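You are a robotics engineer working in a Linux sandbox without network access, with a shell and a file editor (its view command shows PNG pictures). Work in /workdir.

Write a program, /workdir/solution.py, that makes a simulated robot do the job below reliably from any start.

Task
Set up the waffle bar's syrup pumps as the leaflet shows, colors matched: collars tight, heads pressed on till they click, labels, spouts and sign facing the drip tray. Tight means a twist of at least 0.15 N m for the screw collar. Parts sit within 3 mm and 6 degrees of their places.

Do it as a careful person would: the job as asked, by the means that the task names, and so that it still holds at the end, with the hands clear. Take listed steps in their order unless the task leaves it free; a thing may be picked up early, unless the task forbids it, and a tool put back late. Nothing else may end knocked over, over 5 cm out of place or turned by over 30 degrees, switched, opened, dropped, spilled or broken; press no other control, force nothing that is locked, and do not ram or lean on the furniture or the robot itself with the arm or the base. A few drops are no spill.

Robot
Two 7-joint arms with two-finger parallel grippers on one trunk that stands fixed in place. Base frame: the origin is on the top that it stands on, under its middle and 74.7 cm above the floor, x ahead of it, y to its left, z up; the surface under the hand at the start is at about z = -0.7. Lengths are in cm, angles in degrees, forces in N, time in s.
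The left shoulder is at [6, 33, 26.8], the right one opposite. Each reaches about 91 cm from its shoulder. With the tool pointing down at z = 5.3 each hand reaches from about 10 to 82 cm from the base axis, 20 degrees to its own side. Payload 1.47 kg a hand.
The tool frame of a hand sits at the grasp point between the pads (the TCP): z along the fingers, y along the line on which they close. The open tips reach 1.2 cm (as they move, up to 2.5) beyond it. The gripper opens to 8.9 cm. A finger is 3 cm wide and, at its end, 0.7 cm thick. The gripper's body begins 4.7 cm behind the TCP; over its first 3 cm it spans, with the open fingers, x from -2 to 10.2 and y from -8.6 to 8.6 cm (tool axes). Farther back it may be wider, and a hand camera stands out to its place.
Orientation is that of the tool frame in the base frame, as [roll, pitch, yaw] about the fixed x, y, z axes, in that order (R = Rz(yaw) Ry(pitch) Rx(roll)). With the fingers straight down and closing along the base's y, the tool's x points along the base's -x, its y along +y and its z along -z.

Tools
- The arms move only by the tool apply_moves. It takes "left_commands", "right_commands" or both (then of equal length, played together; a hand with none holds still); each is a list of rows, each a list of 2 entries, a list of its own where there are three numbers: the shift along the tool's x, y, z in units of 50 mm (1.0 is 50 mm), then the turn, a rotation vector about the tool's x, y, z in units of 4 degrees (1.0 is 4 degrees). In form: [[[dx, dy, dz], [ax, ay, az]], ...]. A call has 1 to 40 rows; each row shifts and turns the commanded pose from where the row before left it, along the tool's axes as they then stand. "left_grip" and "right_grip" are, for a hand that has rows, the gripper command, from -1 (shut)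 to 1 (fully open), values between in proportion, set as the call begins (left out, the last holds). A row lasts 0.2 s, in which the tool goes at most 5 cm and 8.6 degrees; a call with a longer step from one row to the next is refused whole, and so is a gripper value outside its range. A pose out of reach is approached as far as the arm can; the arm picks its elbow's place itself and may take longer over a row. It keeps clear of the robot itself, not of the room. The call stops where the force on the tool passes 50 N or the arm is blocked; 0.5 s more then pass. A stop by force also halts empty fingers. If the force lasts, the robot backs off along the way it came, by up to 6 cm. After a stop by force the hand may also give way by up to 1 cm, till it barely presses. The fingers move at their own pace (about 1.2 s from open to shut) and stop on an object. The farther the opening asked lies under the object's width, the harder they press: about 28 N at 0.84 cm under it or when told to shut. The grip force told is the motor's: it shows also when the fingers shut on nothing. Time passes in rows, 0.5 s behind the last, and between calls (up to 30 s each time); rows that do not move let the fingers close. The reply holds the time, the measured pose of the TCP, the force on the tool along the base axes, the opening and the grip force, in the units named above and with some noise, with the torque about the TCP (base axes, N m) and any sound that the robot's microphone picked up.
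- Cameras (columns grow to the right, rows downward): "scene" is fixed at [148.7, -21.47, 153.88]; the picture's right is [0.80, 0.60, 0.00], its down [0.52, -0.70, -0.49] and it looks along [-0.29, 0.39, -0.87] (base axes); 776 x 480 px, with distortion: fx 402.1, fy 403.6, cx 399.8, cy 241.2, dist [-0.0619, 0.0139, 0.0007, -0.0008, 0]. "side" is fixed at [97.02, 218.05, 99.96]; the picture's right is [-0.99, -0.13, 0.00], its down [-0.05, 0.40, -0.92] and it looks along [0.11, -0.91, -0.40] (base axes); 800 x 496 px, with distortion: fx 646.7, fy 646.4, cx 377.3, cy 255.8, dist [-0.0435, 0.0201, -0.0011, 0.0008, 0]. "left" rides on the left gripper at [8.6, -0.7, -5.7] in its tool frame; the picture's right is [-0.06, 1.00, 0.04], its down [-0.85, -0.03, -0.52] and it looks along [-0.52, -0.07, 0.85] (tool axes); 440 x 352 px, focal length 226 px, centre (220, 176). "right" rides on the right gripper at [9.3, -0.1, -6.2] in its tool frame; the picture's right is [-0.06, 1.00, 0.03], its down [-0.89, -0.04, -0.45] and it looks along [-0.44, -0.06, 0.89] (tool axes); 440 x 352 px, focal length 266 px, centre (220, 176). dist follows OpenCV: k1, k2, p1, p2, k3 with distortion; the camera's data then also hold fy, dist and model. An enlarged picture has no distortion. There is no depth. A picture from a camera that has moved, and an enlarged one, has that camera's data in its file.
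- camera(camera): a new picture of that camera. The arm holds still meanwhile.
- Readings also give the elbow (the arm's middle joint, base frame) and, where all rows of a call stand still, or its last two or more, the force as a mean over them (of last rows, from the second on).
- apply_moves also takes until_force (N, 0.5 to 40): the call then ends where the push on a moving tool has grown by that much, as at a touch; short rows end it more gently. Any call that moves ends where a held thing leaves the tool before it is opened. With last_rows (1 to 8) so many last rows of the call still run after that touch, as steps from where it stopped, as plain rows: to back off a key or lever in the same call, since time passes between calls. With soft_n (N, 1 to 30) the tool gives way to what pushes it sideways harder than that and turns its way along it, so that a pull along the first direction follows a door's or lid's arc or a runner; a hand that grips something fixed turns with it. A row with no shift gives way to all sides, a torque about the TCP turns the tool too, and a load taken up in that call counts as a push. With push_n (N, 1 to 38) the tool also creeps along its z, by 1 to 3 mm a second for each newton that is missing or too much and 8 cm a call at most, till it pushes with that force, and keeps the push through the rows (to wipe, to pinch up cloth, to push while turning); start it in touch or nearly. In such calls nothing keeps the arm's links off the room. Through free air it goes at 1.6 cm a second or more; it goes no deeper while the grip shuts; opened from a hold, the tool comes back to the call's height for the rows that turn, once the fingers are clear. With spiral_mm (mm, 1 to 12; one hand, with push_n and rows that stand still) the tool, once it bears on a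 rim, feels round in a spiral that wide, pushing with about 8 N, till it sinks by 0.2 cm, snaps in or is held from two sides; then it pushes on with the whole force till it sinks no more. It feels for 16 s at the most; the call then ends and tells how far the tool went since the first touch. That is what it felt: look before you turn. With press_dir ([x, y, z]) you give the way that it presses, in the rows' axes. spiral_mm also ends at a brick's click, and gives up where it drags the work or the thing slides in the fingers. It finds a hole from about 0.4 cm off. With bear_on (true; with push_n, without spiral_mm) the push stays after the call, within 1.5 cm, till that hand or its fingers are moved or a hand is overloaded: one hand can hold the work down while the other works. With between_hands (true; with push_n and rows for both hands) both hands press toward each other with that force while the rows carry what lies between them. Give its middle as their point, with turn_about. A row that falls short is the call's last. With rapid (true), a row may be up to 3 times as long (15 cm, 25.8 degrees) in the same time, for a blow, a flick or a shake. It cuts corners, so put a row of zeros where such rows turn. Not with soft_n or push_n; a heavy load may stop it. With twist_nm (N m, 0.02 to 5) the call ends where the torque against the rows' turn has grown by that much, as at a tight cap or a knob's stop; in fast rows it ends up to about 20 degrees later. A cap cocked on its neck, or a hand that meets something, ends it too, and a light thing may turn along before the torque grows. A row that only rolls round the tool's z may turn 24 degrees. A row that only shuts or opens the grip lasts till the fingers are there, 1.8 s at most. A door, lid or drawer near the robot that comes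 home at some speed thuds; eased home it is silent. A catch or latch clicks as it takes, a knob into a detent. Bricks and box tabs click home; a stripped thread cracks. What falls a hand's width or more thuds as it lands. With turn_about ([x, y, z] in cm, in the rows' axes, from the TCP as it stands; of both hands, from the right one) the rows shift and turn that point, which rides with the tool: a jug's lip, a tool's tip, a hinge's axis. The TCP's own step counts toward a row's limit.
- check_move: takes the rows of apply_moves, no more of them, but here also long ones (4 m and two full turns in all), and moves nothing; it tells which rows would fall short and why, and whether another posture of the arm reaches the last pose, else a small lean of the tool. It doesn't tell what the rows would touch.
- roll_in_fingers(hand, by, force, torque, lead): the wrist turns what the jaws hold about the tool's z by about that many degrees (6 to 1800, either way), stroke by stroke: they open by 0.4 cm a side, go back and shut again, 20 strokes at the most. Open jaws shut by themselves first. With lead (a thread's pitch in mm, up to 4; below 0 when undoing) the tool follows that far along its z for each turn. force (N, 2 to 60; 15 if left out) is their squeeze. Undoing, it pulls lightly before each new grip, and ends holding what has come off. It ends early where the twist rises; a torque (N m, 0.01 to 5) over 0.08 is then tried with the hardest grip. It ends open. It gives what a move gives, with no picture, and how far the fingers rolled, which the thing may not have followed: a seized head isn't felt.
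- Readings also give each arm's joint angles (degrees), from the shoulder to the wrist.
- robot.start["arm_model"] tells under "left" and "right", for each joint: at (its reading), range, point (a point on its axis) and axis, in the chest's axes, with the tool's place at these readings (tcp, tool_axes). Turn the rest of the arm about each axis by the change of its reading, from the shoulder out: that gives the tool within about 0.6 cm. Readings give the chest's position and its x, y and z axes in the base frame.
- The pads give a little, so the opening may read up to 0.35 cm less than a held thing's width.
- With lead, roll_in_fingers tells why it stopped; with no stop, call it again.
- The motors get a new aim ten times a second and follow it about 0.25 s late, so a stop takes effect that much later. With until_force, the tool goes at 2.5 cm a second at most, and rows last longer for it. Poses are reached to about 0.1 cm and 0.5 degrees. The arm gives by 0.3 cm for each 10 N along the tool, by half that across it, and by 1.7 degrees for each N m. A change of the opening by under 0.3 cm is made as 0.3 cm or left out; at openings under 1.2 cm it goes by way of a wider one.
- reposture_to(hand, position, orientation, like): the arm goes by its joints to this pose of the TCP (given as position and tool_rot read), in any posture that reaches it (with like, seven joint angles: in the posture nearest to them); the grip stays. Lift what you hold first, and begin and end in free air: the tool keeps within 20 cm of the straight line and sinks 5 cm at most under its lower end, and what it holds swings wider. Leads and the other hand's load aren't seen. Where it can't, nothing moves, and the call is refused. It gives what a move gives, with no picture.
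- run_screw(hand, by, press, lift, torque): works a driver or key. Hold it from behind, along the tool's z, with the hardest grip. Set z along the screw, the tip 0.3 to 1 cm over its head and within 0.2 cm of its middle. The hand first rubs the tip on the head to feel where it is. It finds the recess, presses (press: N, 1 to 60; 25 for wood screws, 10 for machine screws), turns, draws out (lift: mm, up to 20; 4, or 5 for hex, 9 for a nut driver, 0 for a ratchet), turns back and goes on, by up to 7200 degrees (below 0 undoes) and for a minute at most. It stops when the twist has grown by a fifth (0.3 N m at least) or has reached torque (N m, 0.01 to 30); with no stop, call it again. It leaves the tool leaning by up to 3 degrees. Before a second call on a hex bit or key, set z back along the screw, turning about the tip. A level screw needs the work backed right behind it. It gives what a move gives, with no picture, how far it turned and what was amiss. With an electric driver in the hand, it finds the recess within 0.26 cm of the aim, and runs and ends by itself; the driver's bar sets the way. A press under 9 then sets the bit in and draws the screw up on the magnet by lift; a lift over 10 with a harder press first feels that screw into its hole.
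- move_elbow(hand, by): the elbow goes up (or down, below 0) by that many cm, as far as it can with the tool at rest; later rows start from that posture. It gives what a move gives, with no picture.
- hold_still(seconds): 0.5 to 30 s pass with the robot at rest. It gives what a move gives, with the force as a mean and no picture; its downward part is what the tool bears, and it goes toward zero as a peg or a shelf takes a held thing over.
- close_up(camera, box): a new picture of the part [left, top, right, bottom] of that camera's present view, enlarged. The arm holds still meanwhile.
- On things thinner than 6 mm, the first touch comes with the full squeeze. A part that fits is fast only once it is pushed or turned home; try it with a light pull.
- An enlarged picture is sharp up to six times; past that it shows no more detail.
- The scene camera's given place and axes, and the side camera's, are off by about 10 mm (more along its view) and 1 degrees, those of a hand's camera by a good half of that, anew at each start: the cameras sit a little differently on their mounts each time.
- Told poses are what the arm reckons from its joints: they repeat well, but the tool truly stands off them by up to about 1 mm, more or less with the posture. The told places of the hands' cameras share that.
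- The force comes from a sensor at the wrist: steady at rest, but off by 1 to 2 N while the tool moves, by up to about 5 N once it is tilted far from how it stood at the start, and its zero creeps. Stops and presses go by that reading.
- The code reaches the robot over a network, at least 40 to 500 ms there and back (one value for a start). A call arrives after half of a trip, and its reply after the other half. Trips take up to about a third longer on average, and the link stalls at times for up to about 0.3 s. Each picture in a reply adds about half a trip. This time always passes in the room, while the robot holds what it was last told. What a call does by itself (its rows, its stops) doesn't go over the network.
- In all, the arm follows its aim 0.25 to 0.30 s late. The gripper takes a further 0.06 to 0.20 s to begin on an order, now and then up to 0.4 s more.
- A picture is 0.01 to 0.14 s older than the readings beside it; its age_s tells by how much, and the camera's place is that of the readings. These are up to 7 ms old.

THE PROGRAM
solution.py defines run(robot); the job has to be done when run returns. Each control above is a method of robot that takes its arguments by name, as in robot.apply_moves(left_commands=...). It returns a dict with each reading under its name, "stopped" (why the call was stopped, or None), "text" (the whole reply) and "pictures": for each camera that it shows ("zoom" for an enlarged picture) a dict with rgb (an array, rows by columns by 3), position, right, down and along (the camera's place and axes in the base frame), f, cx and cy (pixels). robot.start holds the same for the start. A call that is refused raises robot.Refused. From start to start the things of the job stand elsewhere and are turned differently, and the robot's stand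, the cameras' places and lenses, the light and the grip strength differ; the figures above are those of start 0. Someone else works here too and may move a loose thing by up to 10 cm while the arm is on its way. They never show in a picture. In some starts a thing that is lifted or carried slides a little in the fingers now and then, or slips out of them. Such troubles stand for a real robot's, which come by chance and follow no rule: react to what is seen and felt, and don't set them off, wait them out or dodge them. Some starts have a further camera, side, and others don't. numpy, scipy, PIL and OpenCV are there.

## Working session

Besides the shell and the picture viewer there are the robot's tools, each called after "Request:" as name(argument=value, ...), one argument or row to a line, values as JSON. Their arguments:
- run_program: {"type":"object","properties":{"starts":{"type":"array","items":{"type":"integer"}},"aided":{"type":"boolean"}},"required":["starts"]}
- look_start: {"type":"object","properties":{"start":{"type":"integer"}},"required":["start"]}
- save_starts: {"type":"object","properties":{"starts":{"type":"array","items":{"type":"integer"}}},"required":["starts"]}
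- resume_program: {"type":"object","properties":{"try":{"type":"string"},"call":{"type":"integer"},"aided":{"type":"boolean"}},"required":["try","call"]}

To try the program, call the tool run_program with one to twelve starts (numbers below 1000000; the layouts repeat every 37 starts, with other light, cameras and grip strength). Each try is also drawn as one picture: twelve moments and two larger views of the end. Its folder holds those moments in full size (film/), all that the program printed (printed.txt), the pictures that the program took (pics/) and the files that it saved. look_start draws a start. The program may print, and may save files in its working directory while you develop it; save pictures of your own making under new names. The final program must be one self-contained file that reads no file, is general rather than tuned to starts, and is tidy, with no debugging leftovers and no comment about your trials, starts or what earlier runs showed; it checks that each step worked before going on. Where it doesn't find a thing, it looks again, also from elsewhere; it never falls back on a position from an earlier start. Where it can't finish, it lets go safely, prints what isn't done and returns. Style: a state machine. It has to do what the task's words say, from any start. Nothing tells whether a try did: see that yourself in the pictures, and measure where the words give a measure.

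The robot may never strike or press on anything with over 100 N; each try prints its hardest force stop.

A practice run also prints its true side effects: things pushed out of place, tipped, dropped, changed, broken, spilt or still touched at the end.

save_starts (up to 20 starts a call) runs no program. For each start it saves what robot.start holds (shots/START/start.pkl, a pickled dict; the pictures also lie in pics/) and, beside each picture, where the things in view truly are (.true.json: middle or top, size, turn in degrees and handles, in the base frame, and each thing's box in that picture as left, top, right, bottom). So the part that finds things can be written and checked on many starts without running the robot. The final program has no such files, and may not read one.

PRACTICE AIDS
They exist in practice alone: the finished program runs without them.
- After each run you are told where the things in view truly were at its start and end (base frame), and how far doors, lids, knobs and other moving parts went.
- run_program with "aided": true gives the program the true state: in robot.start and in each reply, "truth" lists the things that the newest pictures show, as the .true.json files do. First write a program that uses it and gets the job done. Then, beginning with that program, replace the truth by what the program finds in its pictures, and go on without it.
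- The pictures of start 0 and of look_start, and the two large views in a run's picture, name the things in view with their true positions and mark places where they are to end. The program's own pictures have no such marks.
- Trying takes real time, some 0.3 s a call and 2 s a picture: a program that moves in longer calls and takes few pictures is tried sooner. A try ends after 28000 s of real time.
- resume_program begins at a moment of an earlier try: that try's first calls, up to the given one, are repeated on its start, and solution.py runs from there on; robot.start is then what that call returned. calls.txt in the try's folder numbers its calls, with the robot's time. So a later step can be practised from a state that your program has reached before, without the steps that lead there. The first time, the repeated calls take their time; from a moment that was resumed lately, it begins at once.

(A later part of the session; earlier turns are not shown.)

```bash
cd /workdir && wc -l src/*.py && cat src/p1_base.py src/p2_shapes.py && cat src/p7_plan.py
```

```text
   95 src/p1_base.py
  159 src/p2_shapes.py
   70 src/p3_arm.py
  224 src/p4_sight.py
  229 src/p5_find.py
  188 src/p6_move.py
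  172 src/p7_plan.py
  663 src/p8_job.py
 1800 total
"""Set up the waffle bar's syrup pumps.

Lengths are in cm, angles in degrees, forces in N; a pose is a 4 x 4 matrix in the base frame.
"""
import contextlib
import copy
import functools
import itertools

import cv2
import numpy as np
from scipy.spatial import ConvexHull, cKDTree
from scipy.spatial.transform import Rotation

X, Y, Z = np.eye(3)


class Trouble(Exception):
    """A step did not work out."""


class NoWay(Trouble):
    """An arm can't get to a pose."""


NOTHING = (np.inf, None, None)


def cheaper(one, other):
    """The better of two choices, each of which begins with its cost."""
    return other if other[0] < one[0] else one


# ------------------------------------------------------------------ poses

def unit(v):
    return v / np.maximum(np.linalg.norm(v, axis=-1, keepdims=True), 1e-9)


def shift(x=0.0, y=0.0, z=0.0):
    T = np.eye(4)
    T[:3, 3] = x, y, z
    return T


def turn(vector):
    """The pose turned by a rotation vector in degrees."""
    T = np.eye(4)
    T[:3, :3] = cv2.Rodrigues(np.radians(np.asarray(vector, float)))[0]
    return T


def frame(origin, x, z):
    """The pose with this origin and z axis whose x axis lies nearest to x."""
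    T = shift(*origin)
    z = unit(np.asarray(z, float))
    y = unit(np.cross(z, x))
    T[:3, :3] = np.column_stack([np.cross(y, z), y, z])
    return T


def placed(T, origin):
    """T's orientation at another origin."""
    T = T.copy()
    T[:3, 3] = origin
    return T


def inverse(T):
    return placed(placed(T, 0).T, -T[:3, 3] @ T[:3, :3])


def carry(T, points):
    return points @ T[:3, :3].T + T[:3, 3]


def turn_between(A, B):
    """The rotation vector from A to B in A's axes."""
    return Rotation.from_matrix(A[:3, :3].T @ B[:3, :3]).as_rotvec(degrees=True)


def gap(A, B):
    """Distance and angle between two poses."""
    return np.linalg.norm(A[:3, 3] - B[:3, 3]), np.linalg.norm(turn_between(A, B))


def angle(a, b):
    return np.degrees(np.arccos(np.clip(np.sum(unit(a) * unit(b), axis=-1), -1, 1)))


def blend(A, B, share):
    return placed(A @ turn(turn_between(A, B) * share), A[:3, 3] + (B[:3, 3] - A[:3, 3]) * share)


DOWN = frame((0, 0, 0), -X, -Z)


# ------------------------------------------------------------------ shapes

def box(x, y, z):
    return np.array(list(itertools.product(x, y, z)), float)


def lathe(*rings, sides=24):
    """The corners of a round body; each ring is a radius and a height."""
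    a = np.arange(sides) * 2 * np.pi / sides
    return np.vstack([np.column_stack([r * np.cos(a), r * np.sin(a), np.full(sides, z)]) for r, z in rings])


def loop(x, y, z, rounding=0.0):
    """A level rectangle with these half sides and its corners rounded."""
    a = np.radians([0, 30, 60, 90] if rounding else [0])
    quarter = np.column_stack([x - rounding + rounding * np.cos(a), y - rounding + rounding * np.sin(a)])
    flat = np.vstack([quarter, quarter[::-1] * [-1, 1], -quarter, quarter[::-1] * [1, -1]])
    return np.column_stack([flat, np.full(len(flat), z)])


def rod(start, end, radius):
    start, end = np.array(start, float), np.array(end, float)
    return carry(frame(start, X, end - start), lathe((radius, 0), (radius, np.linalg.norm(end - start)), sides=12))


def dots(starts, ends, grain):
    """Evenly spread points on line segments, and the segment of each."""
    reached = np.concatenate([[0], np.cumsum(np.linalg.norm(ends - starts, axis=1))])
    at = np.interp(np.arange(grain / 2, reached[-1], grain), reached, np.arange(len(reached)))
    which = at.astype(int)
    return starts[which] + (at - which)[:, None] * (ends - starts)[which], which


class Shape:
    """A union of convex solids, each given as (paint, corners), and closed lines drawn on them."""

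    def __init__(self, solids, lines=(), grain=0.25):
        planes, edges, skin, paints = [], [], [], []
        for paint, corners in solids:
            hull = ConvexHull(corners)
            planes.append(np.unique(hull.equations.round(6), axis=0))
            normals = hull.equations[:, :3]
            for i, k in itertools.product(range(len(normals)), range(3)):
                j = hull.neighbors[i, k]
                if i < j and paint != "vague" and normals[i] @ normals[j] < 0.9999:
                    edges.append([*corners[np.delete(hull.simplices[i], k)], normals[i], normals[j]])
            skin.append(self.cover(corners[hull.simplices], 1.3 * grain))
            paints += [paint] * len(skin[-1])
        for line in lines:
            edges += [[a, b, Z, -Z] for a, b in zip(line, np.roll(line, 1, axis=0))]
        edges = np.array(edges)
        self.planes = np.vstack(planes)
        self.firsts = np.cumsum([0] + [len(p) for p in planes[:-1]])
        self.solids = [corners for _, corners in solids]
        self.corners = np.vstack(self.solids)
        self.middle = (self.corners.min(0) + self.corners.max(0)) / 2
        self.radius = np.linalg.norm(self.corners - self.middle, axis=1).max()
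        self.points, which = dots(edges[:, 0], edges[:, 1], grain)
        self.tangents, self.faces = unit(edges[which, 1] - edges[which, 0]), edges[which, 2:]
        self.sharp = angle(self.faces[:, 0], self.faces[:, 1]) > 35
        outer = self.distance(np.vstack(skin)) > -0.01
        self.skin, self.paints = np.vstack(skin)[outer], np.array(paints)[outer]

    @staticmethod
    def cover(triangles, grain):
        """Points about a grain apart on these triangles."""
        area = np.linalg.norm(np.cross(triangles[:, 1] - triangles[:, 0], triangles[:, 2] - triangles[:, 0]), axis=1)
        chance = np.random.default_rng(0)
        which = chance.choice(len(area), int(4 * area.sum() / grain ** 2) + 20, p=area / area.sum())
        points = np.einsum("nk,nkd->nd", chance.dirichlet([0.6] * 3, len(which)), triangles[which])
        points = np.vstack([triangles.reshape(-1, 3), points])
        return points[np.unique(np.floor(points / grain), axis=0, return_index=True)[1]]

    def traced(self, points, tangents):
        """A copy that has only these edge points, and hides none of them."""
        trace = copy.copy(self)
        trace.points, trace.tangents, trace.planes = points, tangents, self.planes + [0, 0, 0, self.radius]
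        trace.faces, trace.sharp = np.tile([Z, -Z], (len(points), 1, 1)), np.ones(len(points), bool)
        return trace

    def distance(self, points):
        """How far outside these points are, at least."""
        heights = self.planes[:, :3] @ points.T + self.planes[:, 3:]
        return np.maximum.reduceat(heights, self.firsts).min(0)

    def stray(self, A, B):
        """How far its corners get apart between two poses."""
        return np.linalg.norm(carry(A, self.corners) - carry(B, self.corners), axis=1).max()

    def hides(self, points, eye, margin):
        """Which points the shape, grown by the margin, hides from the eye."""
        near = self.planes[:, :3] @ points.T + self.planes[:, 3:] - margin
        far = (self.planes[:, :3] @ eye + self.planes[:, 3] - margin)[:, None]
        crossing = near / (near - far + 1e-12)
        enter = np.maximum.reduceat(np.where(near > 0, np.where(far > 0, 2, crossing), 0), self.firsts)
        leave = np.minimum.reduceat(np.where((near < 0) & (far > 0), crossing, 1), self.firsts)
        return (enter < leave).any(0)


def reach_of_tips(width):
    """How far the fingertips stand beyond the TCP at this opening."""
    return np.sqrt(5.2 ** 2 - (width / 2 - 1) ** 2) - 2.8


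@functools.lru_cache(maxsize=None)
def gripper(width, whole):
    """The fingers at this opening, in the tool frame; if whole, with the body and its camera."""
    tip, y = reach_of_tips(width), width / 2 + 0.06
    out, back = (np.interp(width, [0, 2, 4, 8.9], v) for v in ([5.1, 6.05, 6.85, 8.5], [-3.9, -4.3, -4.9, -6.9]))
    solids = [("black", np.vstack([box((-1.5, 1.5), (y, y + 0.7), (tip - 3.9, tip - 0.15)),
                                   box((-1.35, 1.35), (y, y + 0.7), [tip])])),
              ("black", box((-0.8, 0.8), (y + 0.6, y + 1.27), (tip - 3.9, tip - 0.85))),
              ("vague", box((-1.4, 1.4), (y + 0.1, y + 1.6), (tip - 5.2, tip - 3.9))),
              ("vague", np.vstack([box((-0.7, 0.7), (y + 0.3, y + 1.7), [tip - 4.3]),
                                   box((-0.7, 0.7), [out], (back, back - 1)), box((-0.7, 0.7), (1, 5), [-9])]))]
    solids += [(paint, corners * [1, -1, 1]) for paint, corners in solids]
    if whole:
        solids += [("vague", np.vstack([box((-2.6, 2.6), (-5, 5), [-4.7]), box((-3.9, 3.9), (-5, 5), (-14, -20))])),
                   ("vague", box((6.9, 11.3), (-2.3, 2.3), (-10.3, -5.9))),
                   ("vague", np.vstack([box((7, 9), (-1, 1), [-8]), box((2, 4.5), (-1, 1), [-13])])),
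                   ("vague", box((-5.8, -3), (-2.5, 2.5), (-12, -8.2)))]
    return Shape(solids, grain=1.0 if whole else 0.3)


def hand(width, whole=True):
    return gripper(round(max(float(width), 0.0), 1), whole)


COLOURS = ("red", "orange", "blue")
POCKETS, SLOT, RECESS, STAND = (-8.5, 0.0, 8.5), (16.75, 0.0), (0.0, -7.92), (-31.5, 0.55, 0.4)
TUBES = [(x, 0.45, 0) for x in (24.5, 31.0, 37.5)]

CADDY = Shape([("brown", box((-13, 20.5), (-4, 4), (0, 3.8))), ("brown", box((-13, 13), (-11.7, -3.9), (0, 1.38)))],
              [loop(2.82, 2.82, 3.8) + [x, 0, 0] for x in POCKETS]
              + [loop(2.9, 0.5, 3.8) + [*SLOT, 0], loop(12.15, 2.83, 1.38) + [*RECESS, 0]], grain=0.6)
BOARD = Shape([("wood", box((-38, 44), (-28, 6), (-0.8, 0)))], grain=1.0)
HOLDERS = Shape([("wood", lathe((1.65, 0), (1.65, 6.55)) + tube) for tube in TUBES]
                + [("wood", box((-35.4, -27.6), (-0.9, 2.0), (0, 1.65)))], grain=0.3)
PEDESTAL = Shape([("vague", lathe((7, -27), (7, 2), sides=12))], [loop(1, 1, 0)], grain=1.5)
LEAFLET = Shape([("white", np.vstack([box((-21, 21), (-9.65, 9.65), (0, 0.57)), box((-21, 21), (5.3, 6.3), [26.5])]))], grain=1.0)

TRAY = Shape([("vague", np.vstack([loop(12, 2.69, z, 0.46) for z in (0, 1.74)]))],
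             [loop(12, 2.69, 1.75, 0.46), loop(11.73, 2.42, 1.78, 0.2)], grain=0.4)
SLITS = np.linspace(-11.04, 11.04, 24)
GRATE = Shape([("vague", box((-12, 12), (-2.7, 2.7), (0.6, 1.34))), ("vague", box((-11.6, 11.6), (-2.3, 2.3), (0, 0.6)))],
              [loop(11.98, 2.66, 1.35)] + [loop(0.2, 1.7, 1.35, 0.19) + [x, 0, 0] for x in SLITS], grain=0.4)
SIGN = Shape([("wood", box((-2.8, 2.8), (-0.4, 0.4), (0, 10)))], grain=0.3)
CROCK = Shape([("cream", np.vstack([loop(2.68, 2.68, z, 0.6) for z in (0, 6.6)])),
               ("colour", np.vstack([loop(2.68, 2.68, 6.6, 0.6), loop(2.68, 2.68, 6.75, 0.6), loop(1.98, 1.98, 7.42, 0.6)])),
               ("cream", lathe((1.4, 7.42), (1.4, 9)))], [lathe((0.84, 9))], grain=0.3)
BARREL = Shape([("white", lathe((0.3, 0), (0.3, 2.75), sides=12)), ("white", lathe((0.3, 2.75), (0.8, 3.6), (0.8, 6.6))),
                ("white", lathe((1.35, 6.6), (1.35, 6.88))), ("white", lathe((0.7, 6.88), (0.7, 8.75))),
                ("steel", lathe((0.36, 8.75), (0.36, 10.2), sides=12))], grain=0.2)
COLLAR = Shape([("black", lathe((1.87, 0), (1.87, 1.56)))], [lathe((0.74, 1.56)), lathe((1.56, 0))], grain=0.2)
HEAD = Shape([("colour", lathe((0.9, 0), (0.9, 1.45))), ("colour", lathe((1.37, 1.45), (1.37, 2.45))),
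              ("colour", rod((0, -1.2, 1.96), (0, -4.65, 1.96), 0.33)), ("colour", rod((0, -4.5, 1.96), (0, -5.1, 1.22), 0.32))],
             grain=0.2)


# ------------------------------------------------------------------ planning

class Grasp:
    """A way to hold a part: the tool's pose in the part's frame, the width between the pads, and how poor a hold it is."""

    def __init__(self, pose, width, cost):
        self.pose, self.width, self.cost = pose, width, cost


def pinches(tips, width, tilt=0, cost=0.0, spins=(0, 180), about=np.eye(4)):
    """Grasps that close along y with the fingertips at a point, come from above tilted toward x, and are spun about z."""
    tool = shift(*tips) @ turn(tilt * Y) @ DOWN @ shift(z=-reach_of_tips(width))
    return [Grasp(turn(spin * Z) @ about @ tool @ turn(flip * Z), width, cost) for spin in spins for flip in (0, 180)]


def tilted_pinches(middle, width, depths, tilts, spins, about=np.eye(4)):
    """Pinches round a point at several tilts and depths; the deep ones along the part's axis are the best."""
    return [grasp for tilt in tilts for k, depth in enumerate(depths)
            for grasp in pinches(middle - depth * turn(tilt * Y)[:3, 2], width, tilt,
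                                 min(abs(tilt), 180 - abs(tilt)) / 15 + 0.7 * k, spins, about)]


def shaft_pinches(start, width, tilts, depths, cost):
    """Pinches on a shaft from some height up; those in which the camera would see it end on are poor."""
    return [Grasp(grasp.pose, width, cost + 0.8 * k + 1.5 * (grasp.pose[2, 0] > 0.5))
            for tilt in tilts for k, depth in enumerate(depths if tilt else [0])
            for grasp in pinches((-depth, 0, start + 1.35 * np.sin(np.radians(tilt))), width, tilt, spins=ALL_ROUND)]


ALL_ROUND = range(0, 360, 15)
ACROSS = turn(90 * Z)
GRASPS = {
    "tray": [g for x in (0, 1, -1, 2, -2, 3.5, -3.5) for g in pinches((x, 2.56, 0.95), 0.29, cost=abs(x))],
    "grate": [g for x in (0, 1, -1, 2, -2, 3, -3, 4.5, -4.5) for g in pinches((x, 0, 0.7), 5.4, cost=abs(x) / 2, spins=[0])],
    "crock": tilted_pinches(5.4 * Z, 5.4, (1.0, 0.3), (0, 15, 30, 45, 60), (0, 90, 180, 270)),
    "barrel": shaft_pinches(7.25, 1.4, (0, 20, 35, 45, 55, 65, 75), (0.6, 0.35, 0.1), 0.0)
              + shaft_pinches(8.95, 0.73, (0, 50, 70), (0.7, 0.35), 3.0),
    "collar": tilted_pinches(0.8 * Z, 3.73, (0.45, 0.2), (0, 20, 45, 70), ALL_ROUND)
              + [g for x in (0.5, 0.9) for g in pinches((x, 0, 0.35), 3.73, cost=2 * x, spins=ALL_ROUND)],
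    "head": tilted_pinches(1.95 * Z, 2.78, (1.0, 0.5), (0, 20, -20, 45, -45, 70), [0], ACROSS)
            + [g for side in (20, -20) for g in pinches(0.95 * Z, 2.78, cost=1.5, spins=[90 + side])]
            + [g for x in (0.7, -0.7) for g in pinches((x, 0, 0.95), 2.78, cost=2, spins=(70, 90, 110))],
    "sign": tilted_pinches(8.5 * Z, 0.8, (1.8, 0.8), (0, 20, 45), (0, 180))
            + tilted_pinches(7.5 * Z, 5.6, (-0.3, -0.8, -1.1), (45, 60), (0, 180), ACROSS),
}
PASSES = {
    "tray": [g for x in (5, -5, 7, -7) for g in pinches((x, 0, 0.4), 5.4, cost=abs(x), spins=[0]) + pinches((x, 0, 1.2), 5.4, 180, abs(x), [0])],
    "grate": [g for x in (3, -3, 6, -6) for g in pinches((x, 0, 0.4), 5.4, cost=abs(x), spins=[0]) + pinches((x, 0, 1.1), 5.4, 180, abs(x), [0])],
    "crock": tilted_pinches(1.8 * Z, 5.4, (1.0, 0.3), (90, 120, 150, 180), (0, 90, 180, 270)),
    "barrel": tilted_pinches(4.6 * Z, 1.6, (0.5, 0.2), (90, 110, 135), ALL_ROUND)
              + [g for z, width in ((3.8, 1.6), (3.0, 1.6), (9.2, 1.4), (10.7, 0.73), (0.9, 0.6))
                 for g in tilted_pinches(z * Z, width, (0.45, 0.12), [82], ALL_ROUND)],
    "collar": tilted_pinches(0.8 * Z, 3.73, (0.4, 0.1), (90, 110, 135, 160, 180), ALL_ROUND),
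    "head": tilted_pinches(0.6 * Z, 1.85, (0.5, 0.1), (160, 180), ALL_ROUND)
            + tilted_pinches(-0.2 * Z, 1.85, (0.6, 0.3), (90, 115, 140), ALL_ROUND),
    "sign": tilted_pinches(1.5 * Z, 0.8, (1.8, 0.8), (180, 160, 135), (0, 180))
            + tilted_pinches(2.5 * Z, 5.6, (0.2,), [90], (0, 180), ACROSS),
}
MEETING = shift(48, 0, 40)


def strain(arm, poses, obstacles):
    """How awkward these tool poses are for an arm: endless where it can't take them."""
    joints, reached, spines, bulges = arm.chain.solve(poses)
    room = obstacles.link_room(spines)
    lean = angle(np.array(poses)[:, :3, 2], -Z)
    cost = ((lean / 45) ** 2 + 3 * ramp(joints[:, 0] - arm.chain.shy, 0, -10) + 10 * ramp(obstacles.tree.query(bulges)[0], 6.6, 4.6)
            + 2 * ramp(np.abs(joints[:, 6]), 140, 170) + 2 * ramp(joints[:, 3], 55, 36)
            + 2 * ramp(joints[:, 3], 160, 175) + 3 * ramp(room, 4, 0) + 2 * ramp(np.abs(joints[:, 4]), 70, 140))
    return np.where(reached & (room > 0) & (np.abs(joints[:, 6]) < 168) & (np.abs(joints[:, 5]) > 12), cost, np.inf)


def strain_up_to(rise, arm, poses, obstacles):
    """The worst strain of these poses, of those so far over them, and of those drawn back from there."""
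    raised = [shift(z=rise) @ pose for pose in poses]
    return strain(arm, poses + raised + [shift(z=-3) @ pose @ shift(z=-6) for pose in raised], obstacles).reshape(3, -1).max(0)


def squeeze(obstacles, pose, width, way):
    """How tight a fit it is all along the way to open round something of this width, and how wide to open."""
    best = (np.inf, width + 1)
    if obstacles.headroom(hand(width), pose) > 0.15:
        for play, cost in ((2.2, 0.0), (1.4, 0.4), (0.7, 1.5)):
            if cost < best[0] and obstacles.headroom(hand(width + play), pose) > 0.1:
                room = min([obstacles.room(hand(width), pose)] + [obstacles.room(hand(width + play), step @ pose) for step in way])
                best = min(best, (cost + 3 * ramp(room, 0.6, 0.0) if room > 0 else np.inf, width + play))
    return best


def back_along(pose):
    return [shift(*-distance * pose[:3, 2]) for distance in (0, 1.5, 3.5)]


def plan_place(arm, hold, width, place, obstacles):
    """The cost, the part's spin and the opening of the best way to set a held part at its place."""
    fitting, best = place.fitting, NOTHING
    tools = [place.seat @ shift(z=fitting.drop) @ turn(spin * Z) @ inverse(hold) for spin in fitting.spins]
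    if angle(tools[0][:3, 2], -Z) < 88:
        costs = strain_up_to(fitting.entry + 6, arm, tools, obstacles)
        for i in np.argsort(costs):
            if costs[i] < best[0]:
                tight, opening = squeeze(obstacles, tools[i], width, back_along(tools[i]))
                best = cheaper(best, (costs[i] + tight, fitting.spins[i], opening))
    return best


def plan_meeting(giver, taker, hold, width, place, obstacles):
    """The cost, the part's pose and the taker's grasp of a way to hand a part over so that it can be set at its place."""
    givers = Obstacles(np.eye(4), [Thing("hand", hand(width + play, whole), inverse(hold)) for play, whole in ((0, False), (1.2, True))])
    takes = (take for take in sorted(GRASPS[place.name], key=lambda grasp: grasp.cost)
             if angle(take.pose[:3, 2], hold[2, :3]) > 80
             and all(givers.room(hand(take.width + play), take.pose) > 0.2 for play in (0, 1.4)))
    turns = [turn(yaw * Z) @ frame((0, 0, 0), X, taker.outward * Y) @ turn((spin + 7) * Z) for yaw in (-25, 0, 25) for spin in range(0, 360, 30)]
    for take in itertools.islice(takes, 4):
        rest = take.cost + plan_place(taker, inverse(take.pose), take.width, place, obstacles)[0]
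        if rest < np.inf:
            poses = [MEETING @ each @ inverse(frame(take.pose[:3, 3], hold[1, :3] + 0.1 * hold[0, :3], hold[2, :3] - take.pose[:3, 2])) for each in turns]
            costs = (strain(giver, [pose @ inverse(hold) for pose in poses], obstacles)
                     + strain(taker, [pose @ take.pose for pose in poses], obstacles))
            if costs.min() < np.inf:
                return rest + costs.min() / 10, poses[costs.argmin()], take
    return NOTHING


def plan_pick(arm, part, grasps, obstacles, failed, then):
    """The cost, the grasp and the opening of the best way to pick up a part, unlike the tool poses that failed.

    then(arm, grasp) tells what the rest costs.
    """
    grasps = [grasp for grasp in grasps if angle((part.pose @ grasp.pose)[:3, 2], -Z) < 66
              and obstacles.headroom(hand(grasp.width), part.pose @ grasp.pose) > 0.15]
    tools, picks, best = [part.pose @ grasp.pose for grasp in grasps], [], NOTHING
    if not grasps:
        return best
    costs = strain_up_to(CRUISE, arm, tools, obstacles)
    costs += [grasp.cost + abs(angle(tool[:3, 1], Z) - 90) / 15 for grasp, tool in zip(grasps, tools)]
    costs += [3 * sum(gap(tool, miss)[0] < 1 and abs(tool[:3, 1] @ miss[:3, 1]) > 0.9 for miss in failed) for tool in tools]
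    for i in np.argsort(costs)[:np.isfinite(costs).sum()]:
        if len(picks) < 24:
            tight, opening = squeeze(obstacles, tools[i], grasps[i].width, back_along(tools[i]) + [shift(z=2), shift(z=5)])
            picks += [(costs[i] + tight, grasps[i], opening)] * bool(tight < np.inf)
    for cost, grasp, opening in sorted(picks, key=lambda pick: pick[0]):
        if cost < best[0]:
            best = cheaper(best, (cost + then(arm, grasp), grasp, opening))
    return best


def eye_at(target, bearing, height, distance):
    """A camera that looks at a target along a bearing, from so many degrees above it."""
    return shift(*target) @ turn(bearing * Z) @ turn((height - 90) * Y) @ frame(distance * Z, Y, -Z)


def plan_looks(arm, points, distance, obstacles, screens, earlier, front):
    """Tool poses from which the camera sees these points past the screens, and from another side than in the earlier views."""
    target = (points.min(0) + points.max(0)) / 2
    eyes = [eye_at(target, bearing, height, distance + more)
            for bearing in range(0, 360, 20) for height in (42, 54, 66, 80) for more in (0, 3, 9)]
    tools = [arm.facing(eye) for eye in eyes]
    places = np.array(eyes)[:, :3, 3] - target
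    costs = 0.5 * strain(arm, tools, obstacles) + np.linalg.norm(places, axis=1) / 7 + 1.5 * ramp(angle(places, Z), 45, 10)
    costs += [gap(arm.aim, tool)[1] / 150 for tool in tools]
    costs += sum(5 * ramp(angle(places, view.pose[:3, 3] - target), 65, 0) for view in earlier)
    if front is not None:
        costs += angle(places, front) / 12
    best = [(np.inf, None)] * 4
    for i in np.argsort(costs):
        if costs[i] < best[-1][0] and arm.height(obstacles, tools[i]) > CRUISE and arm.room(obstacles, tools[i]) > 1.9:
            hidden = 1 - in_sight(points, eyes[i][:3, 3], screens, 0.0).mean()
            best = sorted(best + [(costs[i] + 6 * hidden, tools[i])], key=lambda way: way[0])[:-1]
    return [tool for _, tool in best if tool is not None]
```

```bash
cd /workdir && sed -n 1,330p src/p8_job.py
```

```text
# ------------------------------------------------------------------ the workplace

class Fitting:
    """How a part goes home.

    Its seat is so high over the board. It may touch from the entry above that, is in once it is no higher than snug,
    may be let drop by a little, and may be turned by any of the spins.
    """

    def __init__(self, height, entry, snug, drop=0.0, spins=(0,)):
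        self.height, self.entry, self.snug, self.drop, self.spins = height, entry, snug, drop, spins


FITTINGS = {"tray": Fitting(0.7, 0.7, 0.42, drop=0.3, spins=(0, 180)),
            "grate": Fitting(1.9, 0.6, 0.52, drop=0.45, spins=(0, 180)),
            "crock": Fitting(1.2, 2.6, 0.7),
            "barrel": Fitting(3.6, 6.6, 0.7, spins=ALL_ROUND),
            "collar": Fitting(9.3, 4.5, 1.0, spins=ALL_ROUND),
            "head": Fitting(12.35, 1.45, 1.15),
            "sign": Fitting(1.8, 2.0, 1.2)}
STOCK = [("sign", None, 1), ("grate", None, 1), ("tray", None, 1),
         *((name, colour, 1) for name in ("head", "crock") for colour in COLOURS), ("collar", None, 3), ("barrel", None, 3)]
TABLE = np.array([(18, -66), (82, 70)])
PATCHES = [((x, y), (x + 32, y + 34)) for x in (18, 50) for y in (-66, -32, 2, 36)]
SURVEY = [(38, 46, 42, -8, 80), (48, 22, 32, -90, 60), (70, 6, 30, 180, 55), (60, 14, 42, 180, 85),
          (58, 42, 42, 180, 80), (46, 42, 42, 180, 80), (40, -2, 32, 0, 72), (38, 22, 42, 8, 80)]
TRIES, TWIST = 7, 0.25


class Place:
    """Where in the caddy one part has to end, and the place that it sits on."""

    def __init__(self, name, caddy, spot, colour=None, base=None):
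        self.name, self.caddy, self.base, self.fitting = name, caddy, base, FITTINGS[name]
        self.title, self.colour = f"{colour} pump's {name}" if colour else name, None if KINDS[name].paint else colour
        self.spot = shift(*spot, self.fitting.height)
        self.part, self.secured, self.done, self.tries, self.failed = None, False, False, 0, []

    @property
    def seat(self):
        seat = self.caddy.pose @ self.spot
        if self.base and self.base.done:
            seat[:2, 3] = carry(self.base.part.pose, self.base.part.shape.corners[:, 2].max() * Z)[:2]
        return seat

    def misfit(self):
        """How far the part is off this place: sideways, up or down, and turned."""
        shape, pose, seat = self.part.shape, self.part.pose, self.seat
        turned = angle(pose[:3, 2], Z)
        if self.fitting.spins is not ALL_ROUND:
            turned = min(gap(seat @ turn(spin * Z), pose)[1] for spin in self.fitting.spins)
        return (np.linalg.norm((carry(pose, shape.middle * Z) - carry(seat, shape.middle * Z))[:2]),
                np.abs(carry(pose, shape.corners) - carry(seat, shape.corners))[:, 2].max(), turned)

    def holds(self):
        """Whether the part sits here as it should."""
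        return bool(np.all(np.array(self.misfit()) < (0.45, 0.35, 4.0 if self.name == "head" else 5.5)))

    def bears(self):
        """Whether a collar or a head is on its pump, if not yet home."""
        aside = np.linalg.norm((self.part.pose - self.seat)[:2, 3])
        return (self.name in ("collar", "head") and aside < 0.7 and angle(self.part.pose[:3, 2], Z) < 12
                and abs((self.part.pose - self.seat)[2, 3]) < self.fitting.snug)


def surroundings(thing, margin):
    """Points that enclose a thing with a margin."""
    corners = carry(thing.pose, thing.shape.corners)
    return np.vstack([corners + margin * way for way in (X, -X, Y, -Y)])


def area_round(spot, reach):
    return np.clip([spot[:2] - reach, spot[:2] + reach], *TABLE) + [[-1], [1]]


def sprinkle(thing):
    """A few points all over a thing."""
    return carry(thing.pose, thing.shape.skin[::len(thing.shape.skin) // 50])


class Workplace:
    """The arms and what is known to stand on the table, with the means to get about and to look."""

    def __init__(self, robot):
        readings = dict(robot.start)
        self.robot, self.arms = robot, [Arm(robot, side, readings) for side in ("right", "left")]
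        self.arm, self.board, self.caddy = self.arms[0], shift(42, 0, 0) @ turn(90 * Z), None
        self.things, self.ghosts, self.places, self.views = [], [], [], []

    def other(self, arm):
        return self.arms[arm is self.arms[0]]

    def named(self, name):
        return [thing for thing in self.things if thing.name == name]

    def besides(self, *left_out, arms=True):
        """The known things but for these, the arms' pedestals, and the other arm."""
        return ([thing for thing in self.things if thing not in left_out] + (self.other(self.arm).body() if arms else [])
                + [Thing("pedestal", PEDESTAL, shift(*arm.shoulder)) for arm in self.arms])

    def obstacles(self, *left_out, arms=True):
        return Obstacles(self.board, self.besides(self.arm.held, *left_out, arms=arms))

    def travel(self, *poses):
        """Goes to the first of these poses that there is a way to."""
        for pose in poses:
            with contextlib.suppress(NoWay):
                return self.arm.travel(pose, self.obstacles())
        raise NoWay(f"the {self.arm.side} arm has no free way")

    def park(self):
        rests = [shift(36, 58 * self.arm.outward, z) @ turn(spin * Z) @ DOWN for z in (30, 40) for spin in (-90, 90)]
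        if min(gap(self.arm.aim, rest)[0] for rest in rests) > 3:
            self.travel(*sorted(rests, key=lambda rest: sum(gap(self.arm.aim, rest))))

    def use(self, arm):
        """Goes on with this arm, with the other one out of its way."""
        self.arm = self.other(arm)
        self.park()
        self.arm = arm

    def nearer(self, point):
        return self.arms[int(point[1] > -4 * self.arm.outward)]

    def look(self, points, framed, distance, earlier=(), front=None, subject=None):
        """A view of some points from a new side, enlarged to what is framed."""
        if not self.arm.held and self.arm.width < OPEN - 0.5:
            self.arm.line(shift(z=max(CRUISE - self.arm.height(self.obstacles(), self.arm.aim), 0)) @ self.arm.aim)
            self.arm.grip(OPEN)
        self.travel(*plan_looks(self.arm, points, distance, self.obstacles(), self.besides(subject, self.arm.held), earlier, front))
        view = self.arm.shoot(framed)
        if self.arm.held:
            view.screens.append(copy.copy(self.arm.held))
        return view

    def look_at(self, thing, earlier, front=None):
        return self.look(sprinkle(thing), surroundings(thing, 4), 19 + 0.6 * thing.shape.radius, earlier, front, thing)

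    def look_round(self, spot, count=3):
        """Some wide views of the table round a spot."""
        views = []
        while len(views) < count:
            views.append(self.look(box((-8, 0, 8), (-8, 0, 8), [self.board[2, 3] + 2]) + [*spot, 0], None, 27, views))
        return views

    def tour(self, offset):
        """Views of the whole table, from both hands."""
        views = []
        for arm in self.arms:
            self.use(arm)
            for x, y, z, bearing, height in SURVEY:
                with contextlib.suppress(NoWay):
                    self.travel(arm.facing(eye_at((x, (y + offset) * arm.outward, z), (bearing + 2 * offset) * arm.outward, height, 0)))
                    if arm.width < OPEN - 0.5:
                        arm.grip(OPEN)
                    views.append(arm.shoot())
        return views

    def calibrate(self, views):
        """Finds the caddy, and sets the cameras' places right by it and their colours by the board."""
        lenses, best = [arm.lens for arm in self.arms], NOTHING
        for lens in lenses:
            lens.reset()
        for _, pose in distinct(search("caddy", None, views, [], self.board, [TABLE]))[:4]:
            for lens in lenses:
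                lens.reset()
            for reach in (3, 1.5, 1, 0.5):
                pose, share = fit(CADDY, pose, views, reach=reach, slack=(3, 3, 2, 0.01, 0.01, 5), lenses=lenses)
            best = cheaper(best, (1 - share, pose, [lens.offset for lens in lenses]))
        if best[0] > 0.58:
            raise Trouble("the caddy was not found")
        self.board, self.caddy = best[1], Thing("caddy", CADDY, best[1])
        self.things = [self.caddy, Thing("holders", HOLDERS, self.board)]
        wood = carry(self.board, box(range(-37, 43, 2), range(-27, 5, 2), [0]))
        for lens, offset in zip(lenses, best[2]):
            lens.offset = offset
            colours = np.vstack([view.colours(wood[view.shows(wood, self.things)]) for view in views if view.lens is lens])
            lens.cast = np.float32(np.median(colours, 0) - np.log([225, 200, 150]))

    def lacking(self):
        """The sorts of parts of which some are not known, and how many."""
        known = [(thing.name, thing.colour) for thing in self.things]
        return [(name, colour, count - known.count((name, colour))) for name, colour, count in STOCK
                if known.count((name, colour)) < count]

    def note(self, name, colour, count, views, areas, guesses=(), least=POSSIBLE):
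        """Adds the likeliest things of a sort in these views to the known ones."""
        found = []
        for score, pose in search(name, colour, views, self.things, self.board, areas, guesses):
            thing = Thing(name, KINDS[name].shape, pose, colour, least < SURE)
            score *= 0.6 ** sum(np.linalg.norm(ghost.middle - thing.middle) < 2.5 for ghost in self.ghosts if ghost.name == name)
            score *= ramp(sum(view.shows(sprinkle(thing), []).mean() for view in views), 0.5, 2.5)
            found.append((score, thing))
        for score, thing in sorted(found, key=lambda each: -each[0]):
            within = not areas or np.all((TABLE[0] < thing.middle[:2]) & (thing.middle[:2] < TABLE[1]))
            if count and score > least and within and outside(self.named(name), sprinkle(thing), 0.3).mean() > 0.75:
                self.things.append(thing)
                count -= 1

    def note_lacking(self, views):
        """Adds the parts that are lacking, as far as these views show them in their holders or on the table."""
        racks = {"barrel": [self.board @ shift(*tube) @ shift(z=0.3) for tube in TUBES], "sign": [self.board @ shift(*STAND)]}
        for least, areas in ((SURE, [TABLE]), (SURE, [TABLE]), (POSSIBLE, PATCHES)):
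            for name, colour, count in self.lacking():
                self.note(name, colour, count, views, areas, racks.get(name, ()), least)

    def refine(self, part, views):
        """Fits a part to these views; one that nearly stands upright does so, and a round one keeps its spin."""
        others, corners = self.besides(part), part.shape.corners
        slips = np.arange(-5, 6) / 2 if part.name == "tray" else [0]
        fits = [fit(part.shape, part.pose @ shift(slip), views, others, 0.4) for slip in slips]
        pose = fits[np.argmax([share - 0.005 * abs(slip) for slip, (_, share) in zip(slips, fits)])][0]
        if part.name == "grate":
            pose, _ = fit(GRATE, onto_slits(pose, views, others), views, others, 0.2)
        upright = frame((0, 0, 0), pose[:3, 0], Z)
        upright = placed(upright, carry(pose, part.shape.middle) - carry(upright, part.shape.middle))
        if part.shape.stray(pose, upright) < 0.14 + part.shape.radius / 120:
            pose, _ = fit(part.shape, upright, views, others, 0.3, (1, 1, 1, 0.01, 0.01, 15))
            lift = over_floor(self.board, carry(pose, corners)).min()
            pose = shift(z=-lift * (abs(lift) < 0.3)) @ pose
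        part.pose = frame(pose[:3, 3], part.pose[:3, 0], pose[:3, 2]) if FITTINGS[part.name].spins is ALL_ROUND else pose

    def examine(self, part, least):
        """Looks closely at a part from several sides, twice if it lies off the middle; one that isn't there is forgotten."""
        self.use(self.nearer(part.middle))
        for _ in range(2):
            self.views, spot = [], part.middle
            while len(self.views) < 3:
                self.views.append(self.look_at(part, self.views))
            score, pose = search(part.name, part.colour, self.views, self.besides(part), self.board,
                                 [area_round(spot, part.shape.radius)], [part.pose], tumbles=4)[0]
            if score < least:
                self.things.remove(part)
                self.ghosts.append(part)
                return False
            part.pose, part.doubtful = pose, False
            if np.linalg.norm(part.middle - spot) < 2.5:
                break
        if part.name == "collar":
            part.pose = way_up(part.pose, self.views, self.besides(part))
        self.refine(part, self.views)
        return True

    def follow_caddy(self, views, areas=()):
        """Keeps track of the caddy, which may slide, and of what sits in it."""
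        caddy, others = self.caddy, self.besides(self.caddy)
        if sum(len(view.outline(CADDY, caddy.pose, others)) for view in views) < 60:
            return
        poses = [pose for _, pose in distinct(search("caddy", None, views, others, self.board, areas, [caddy.pose]))[:4]] if areas else [caddy.pose]
        pose, share = max((fit(CADDY, shift(z=self.board[2, 3] - pose[2, 3]) @ pose, views, others, 0.8, (1, 1, 0.001, 0.01, 0.01, 3))
                           for pose in poses), key=lambda each: each[1])
        if share < 0.32:
            raise Trouble("the caddy is not where it was")
        if np.any(np.greater(gap(pose, caddy.pose), (0.18, 0.8) if len(views) > 1 else (0.33, 1.3))):
            move = pose @ inverse(caddy.pose)
            for thing in [caddy] + [place.part for place in self.places if place.done]:
                thing.pose = move @ thing.pose

    def review_hold(self):
        """Looks whether the part has slid in the fingers, and allows for that."""
        arm, part = self.arm, self.arm.held
        slide = arm.imprint.slide(arm.shoot(surroundings(part, 1.5)), reach_of_tips(arm.width))
        if slide is not None:
            arm.hold = slide @ arm.hold
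            part.pose = arm.pose @ arm.hold
        return slide is not None


# ------------------------------------------------------------------ the job

class Job(Workplace):
    """The state machine: each state is a method that gives the next one."""

    def __init__(self, robot):
        super().__init__(robot)
        self.place, self.grasp, self.opening, self.aside, self.lie, self.goal = None, None, OPEN, False, None, None
        self.setbacks = self.tours = self.seeks = self.inspections = 0

    def run(self):
        state = self.survey
        while state:
            try:
                state = state()
            except (Trouble, self.robot.Refused, ValueError, LookupError) as trouble:
                print(f"{self.place.title if self.place else 'survey'}: {trouble}")
                self.setbacks += 1
                if self.place:
                    self.place.tries += 1
                state = None if state == self.finish else self.finish if self.setbacks > 45 else self.recover
        missing = [place.title for place in self.places if not place.done] if self.places else ["everything"]
        print(f"Not done: {', '.join(missing)}." if missing else "The syrup pumps are set up.")

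    def next_tour(self):
        self.tours += 1
        return self.tour((9, 0, 5, -6)[self.tours % 4])

    def survey(self):
        """Finds the caddy, the leaflet behind it and the parts."""
        views = self.next_tour()
        self.calibrate(views)
        behind = [self.board @ shift(x, y, -0.8) @ turn(spin * Z) for x in range(-10, 11, 4) for y in (17, 20, 23, 26) for spin in (-6, 0, 6)]
        self.note("leaflet", None, 1, views, (), behind)
        for arm, leaflet in itertools.product(self.arms, self.named("leaflet")):
            arm.chain.mind(leaflet)
        self.note("sign", None, 1, views, (), [self.board @ shift(*STAND)])
        self.note_lacking(views)
        return self.read_labels

    def read_labels(self):
        """Reads which colour belongs in which pocket, and lists the places in the leaflet's order."""
        caddy, views, lead = self.caddy, [], 0.0
        patches = [box(x + np.linspace(-3.1, 3.1, 20), [-4.02], np.linspace(2.8, 3.6, 4)) for x in POCKETS]
        points = carry(caddy.pose, np.vstack(patches))
        while lead < 0.2:
            if len(views) > 3:
                raise Trouble("the caddy's labels can't be read")
            views.append(self.look(points, None, 24, views, -caddy.pose[:3, 1]))
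            shares = [{colour: wears(colour, caddy.pose, patch, views, self.besides(caddy)) or 0 for colour in COLOURS} for patch in patches]
            *_, (second, _), (first, order) = sorted((sum(share[colour] for share, colour in zip(shares, order)), order)
                                                     for order in itertools.permutations(COLOURS))
            lead = first - second
        self.places, row = [Place("tray", caddy, RECESS), Place("grate", caddy, np.add(RECESS, (0, -0.05)))], [None] * 3
        for name in ("crock", "barrel", "collar", "head"):
            row = [Place(name, caddy, (x, 0), colour, base) for x, colour, base in zip(POCKETS, order, row)]
            self.places += row
        self.places.append(Place("sign", caddy, SLOT))
        return self.take_stock
```

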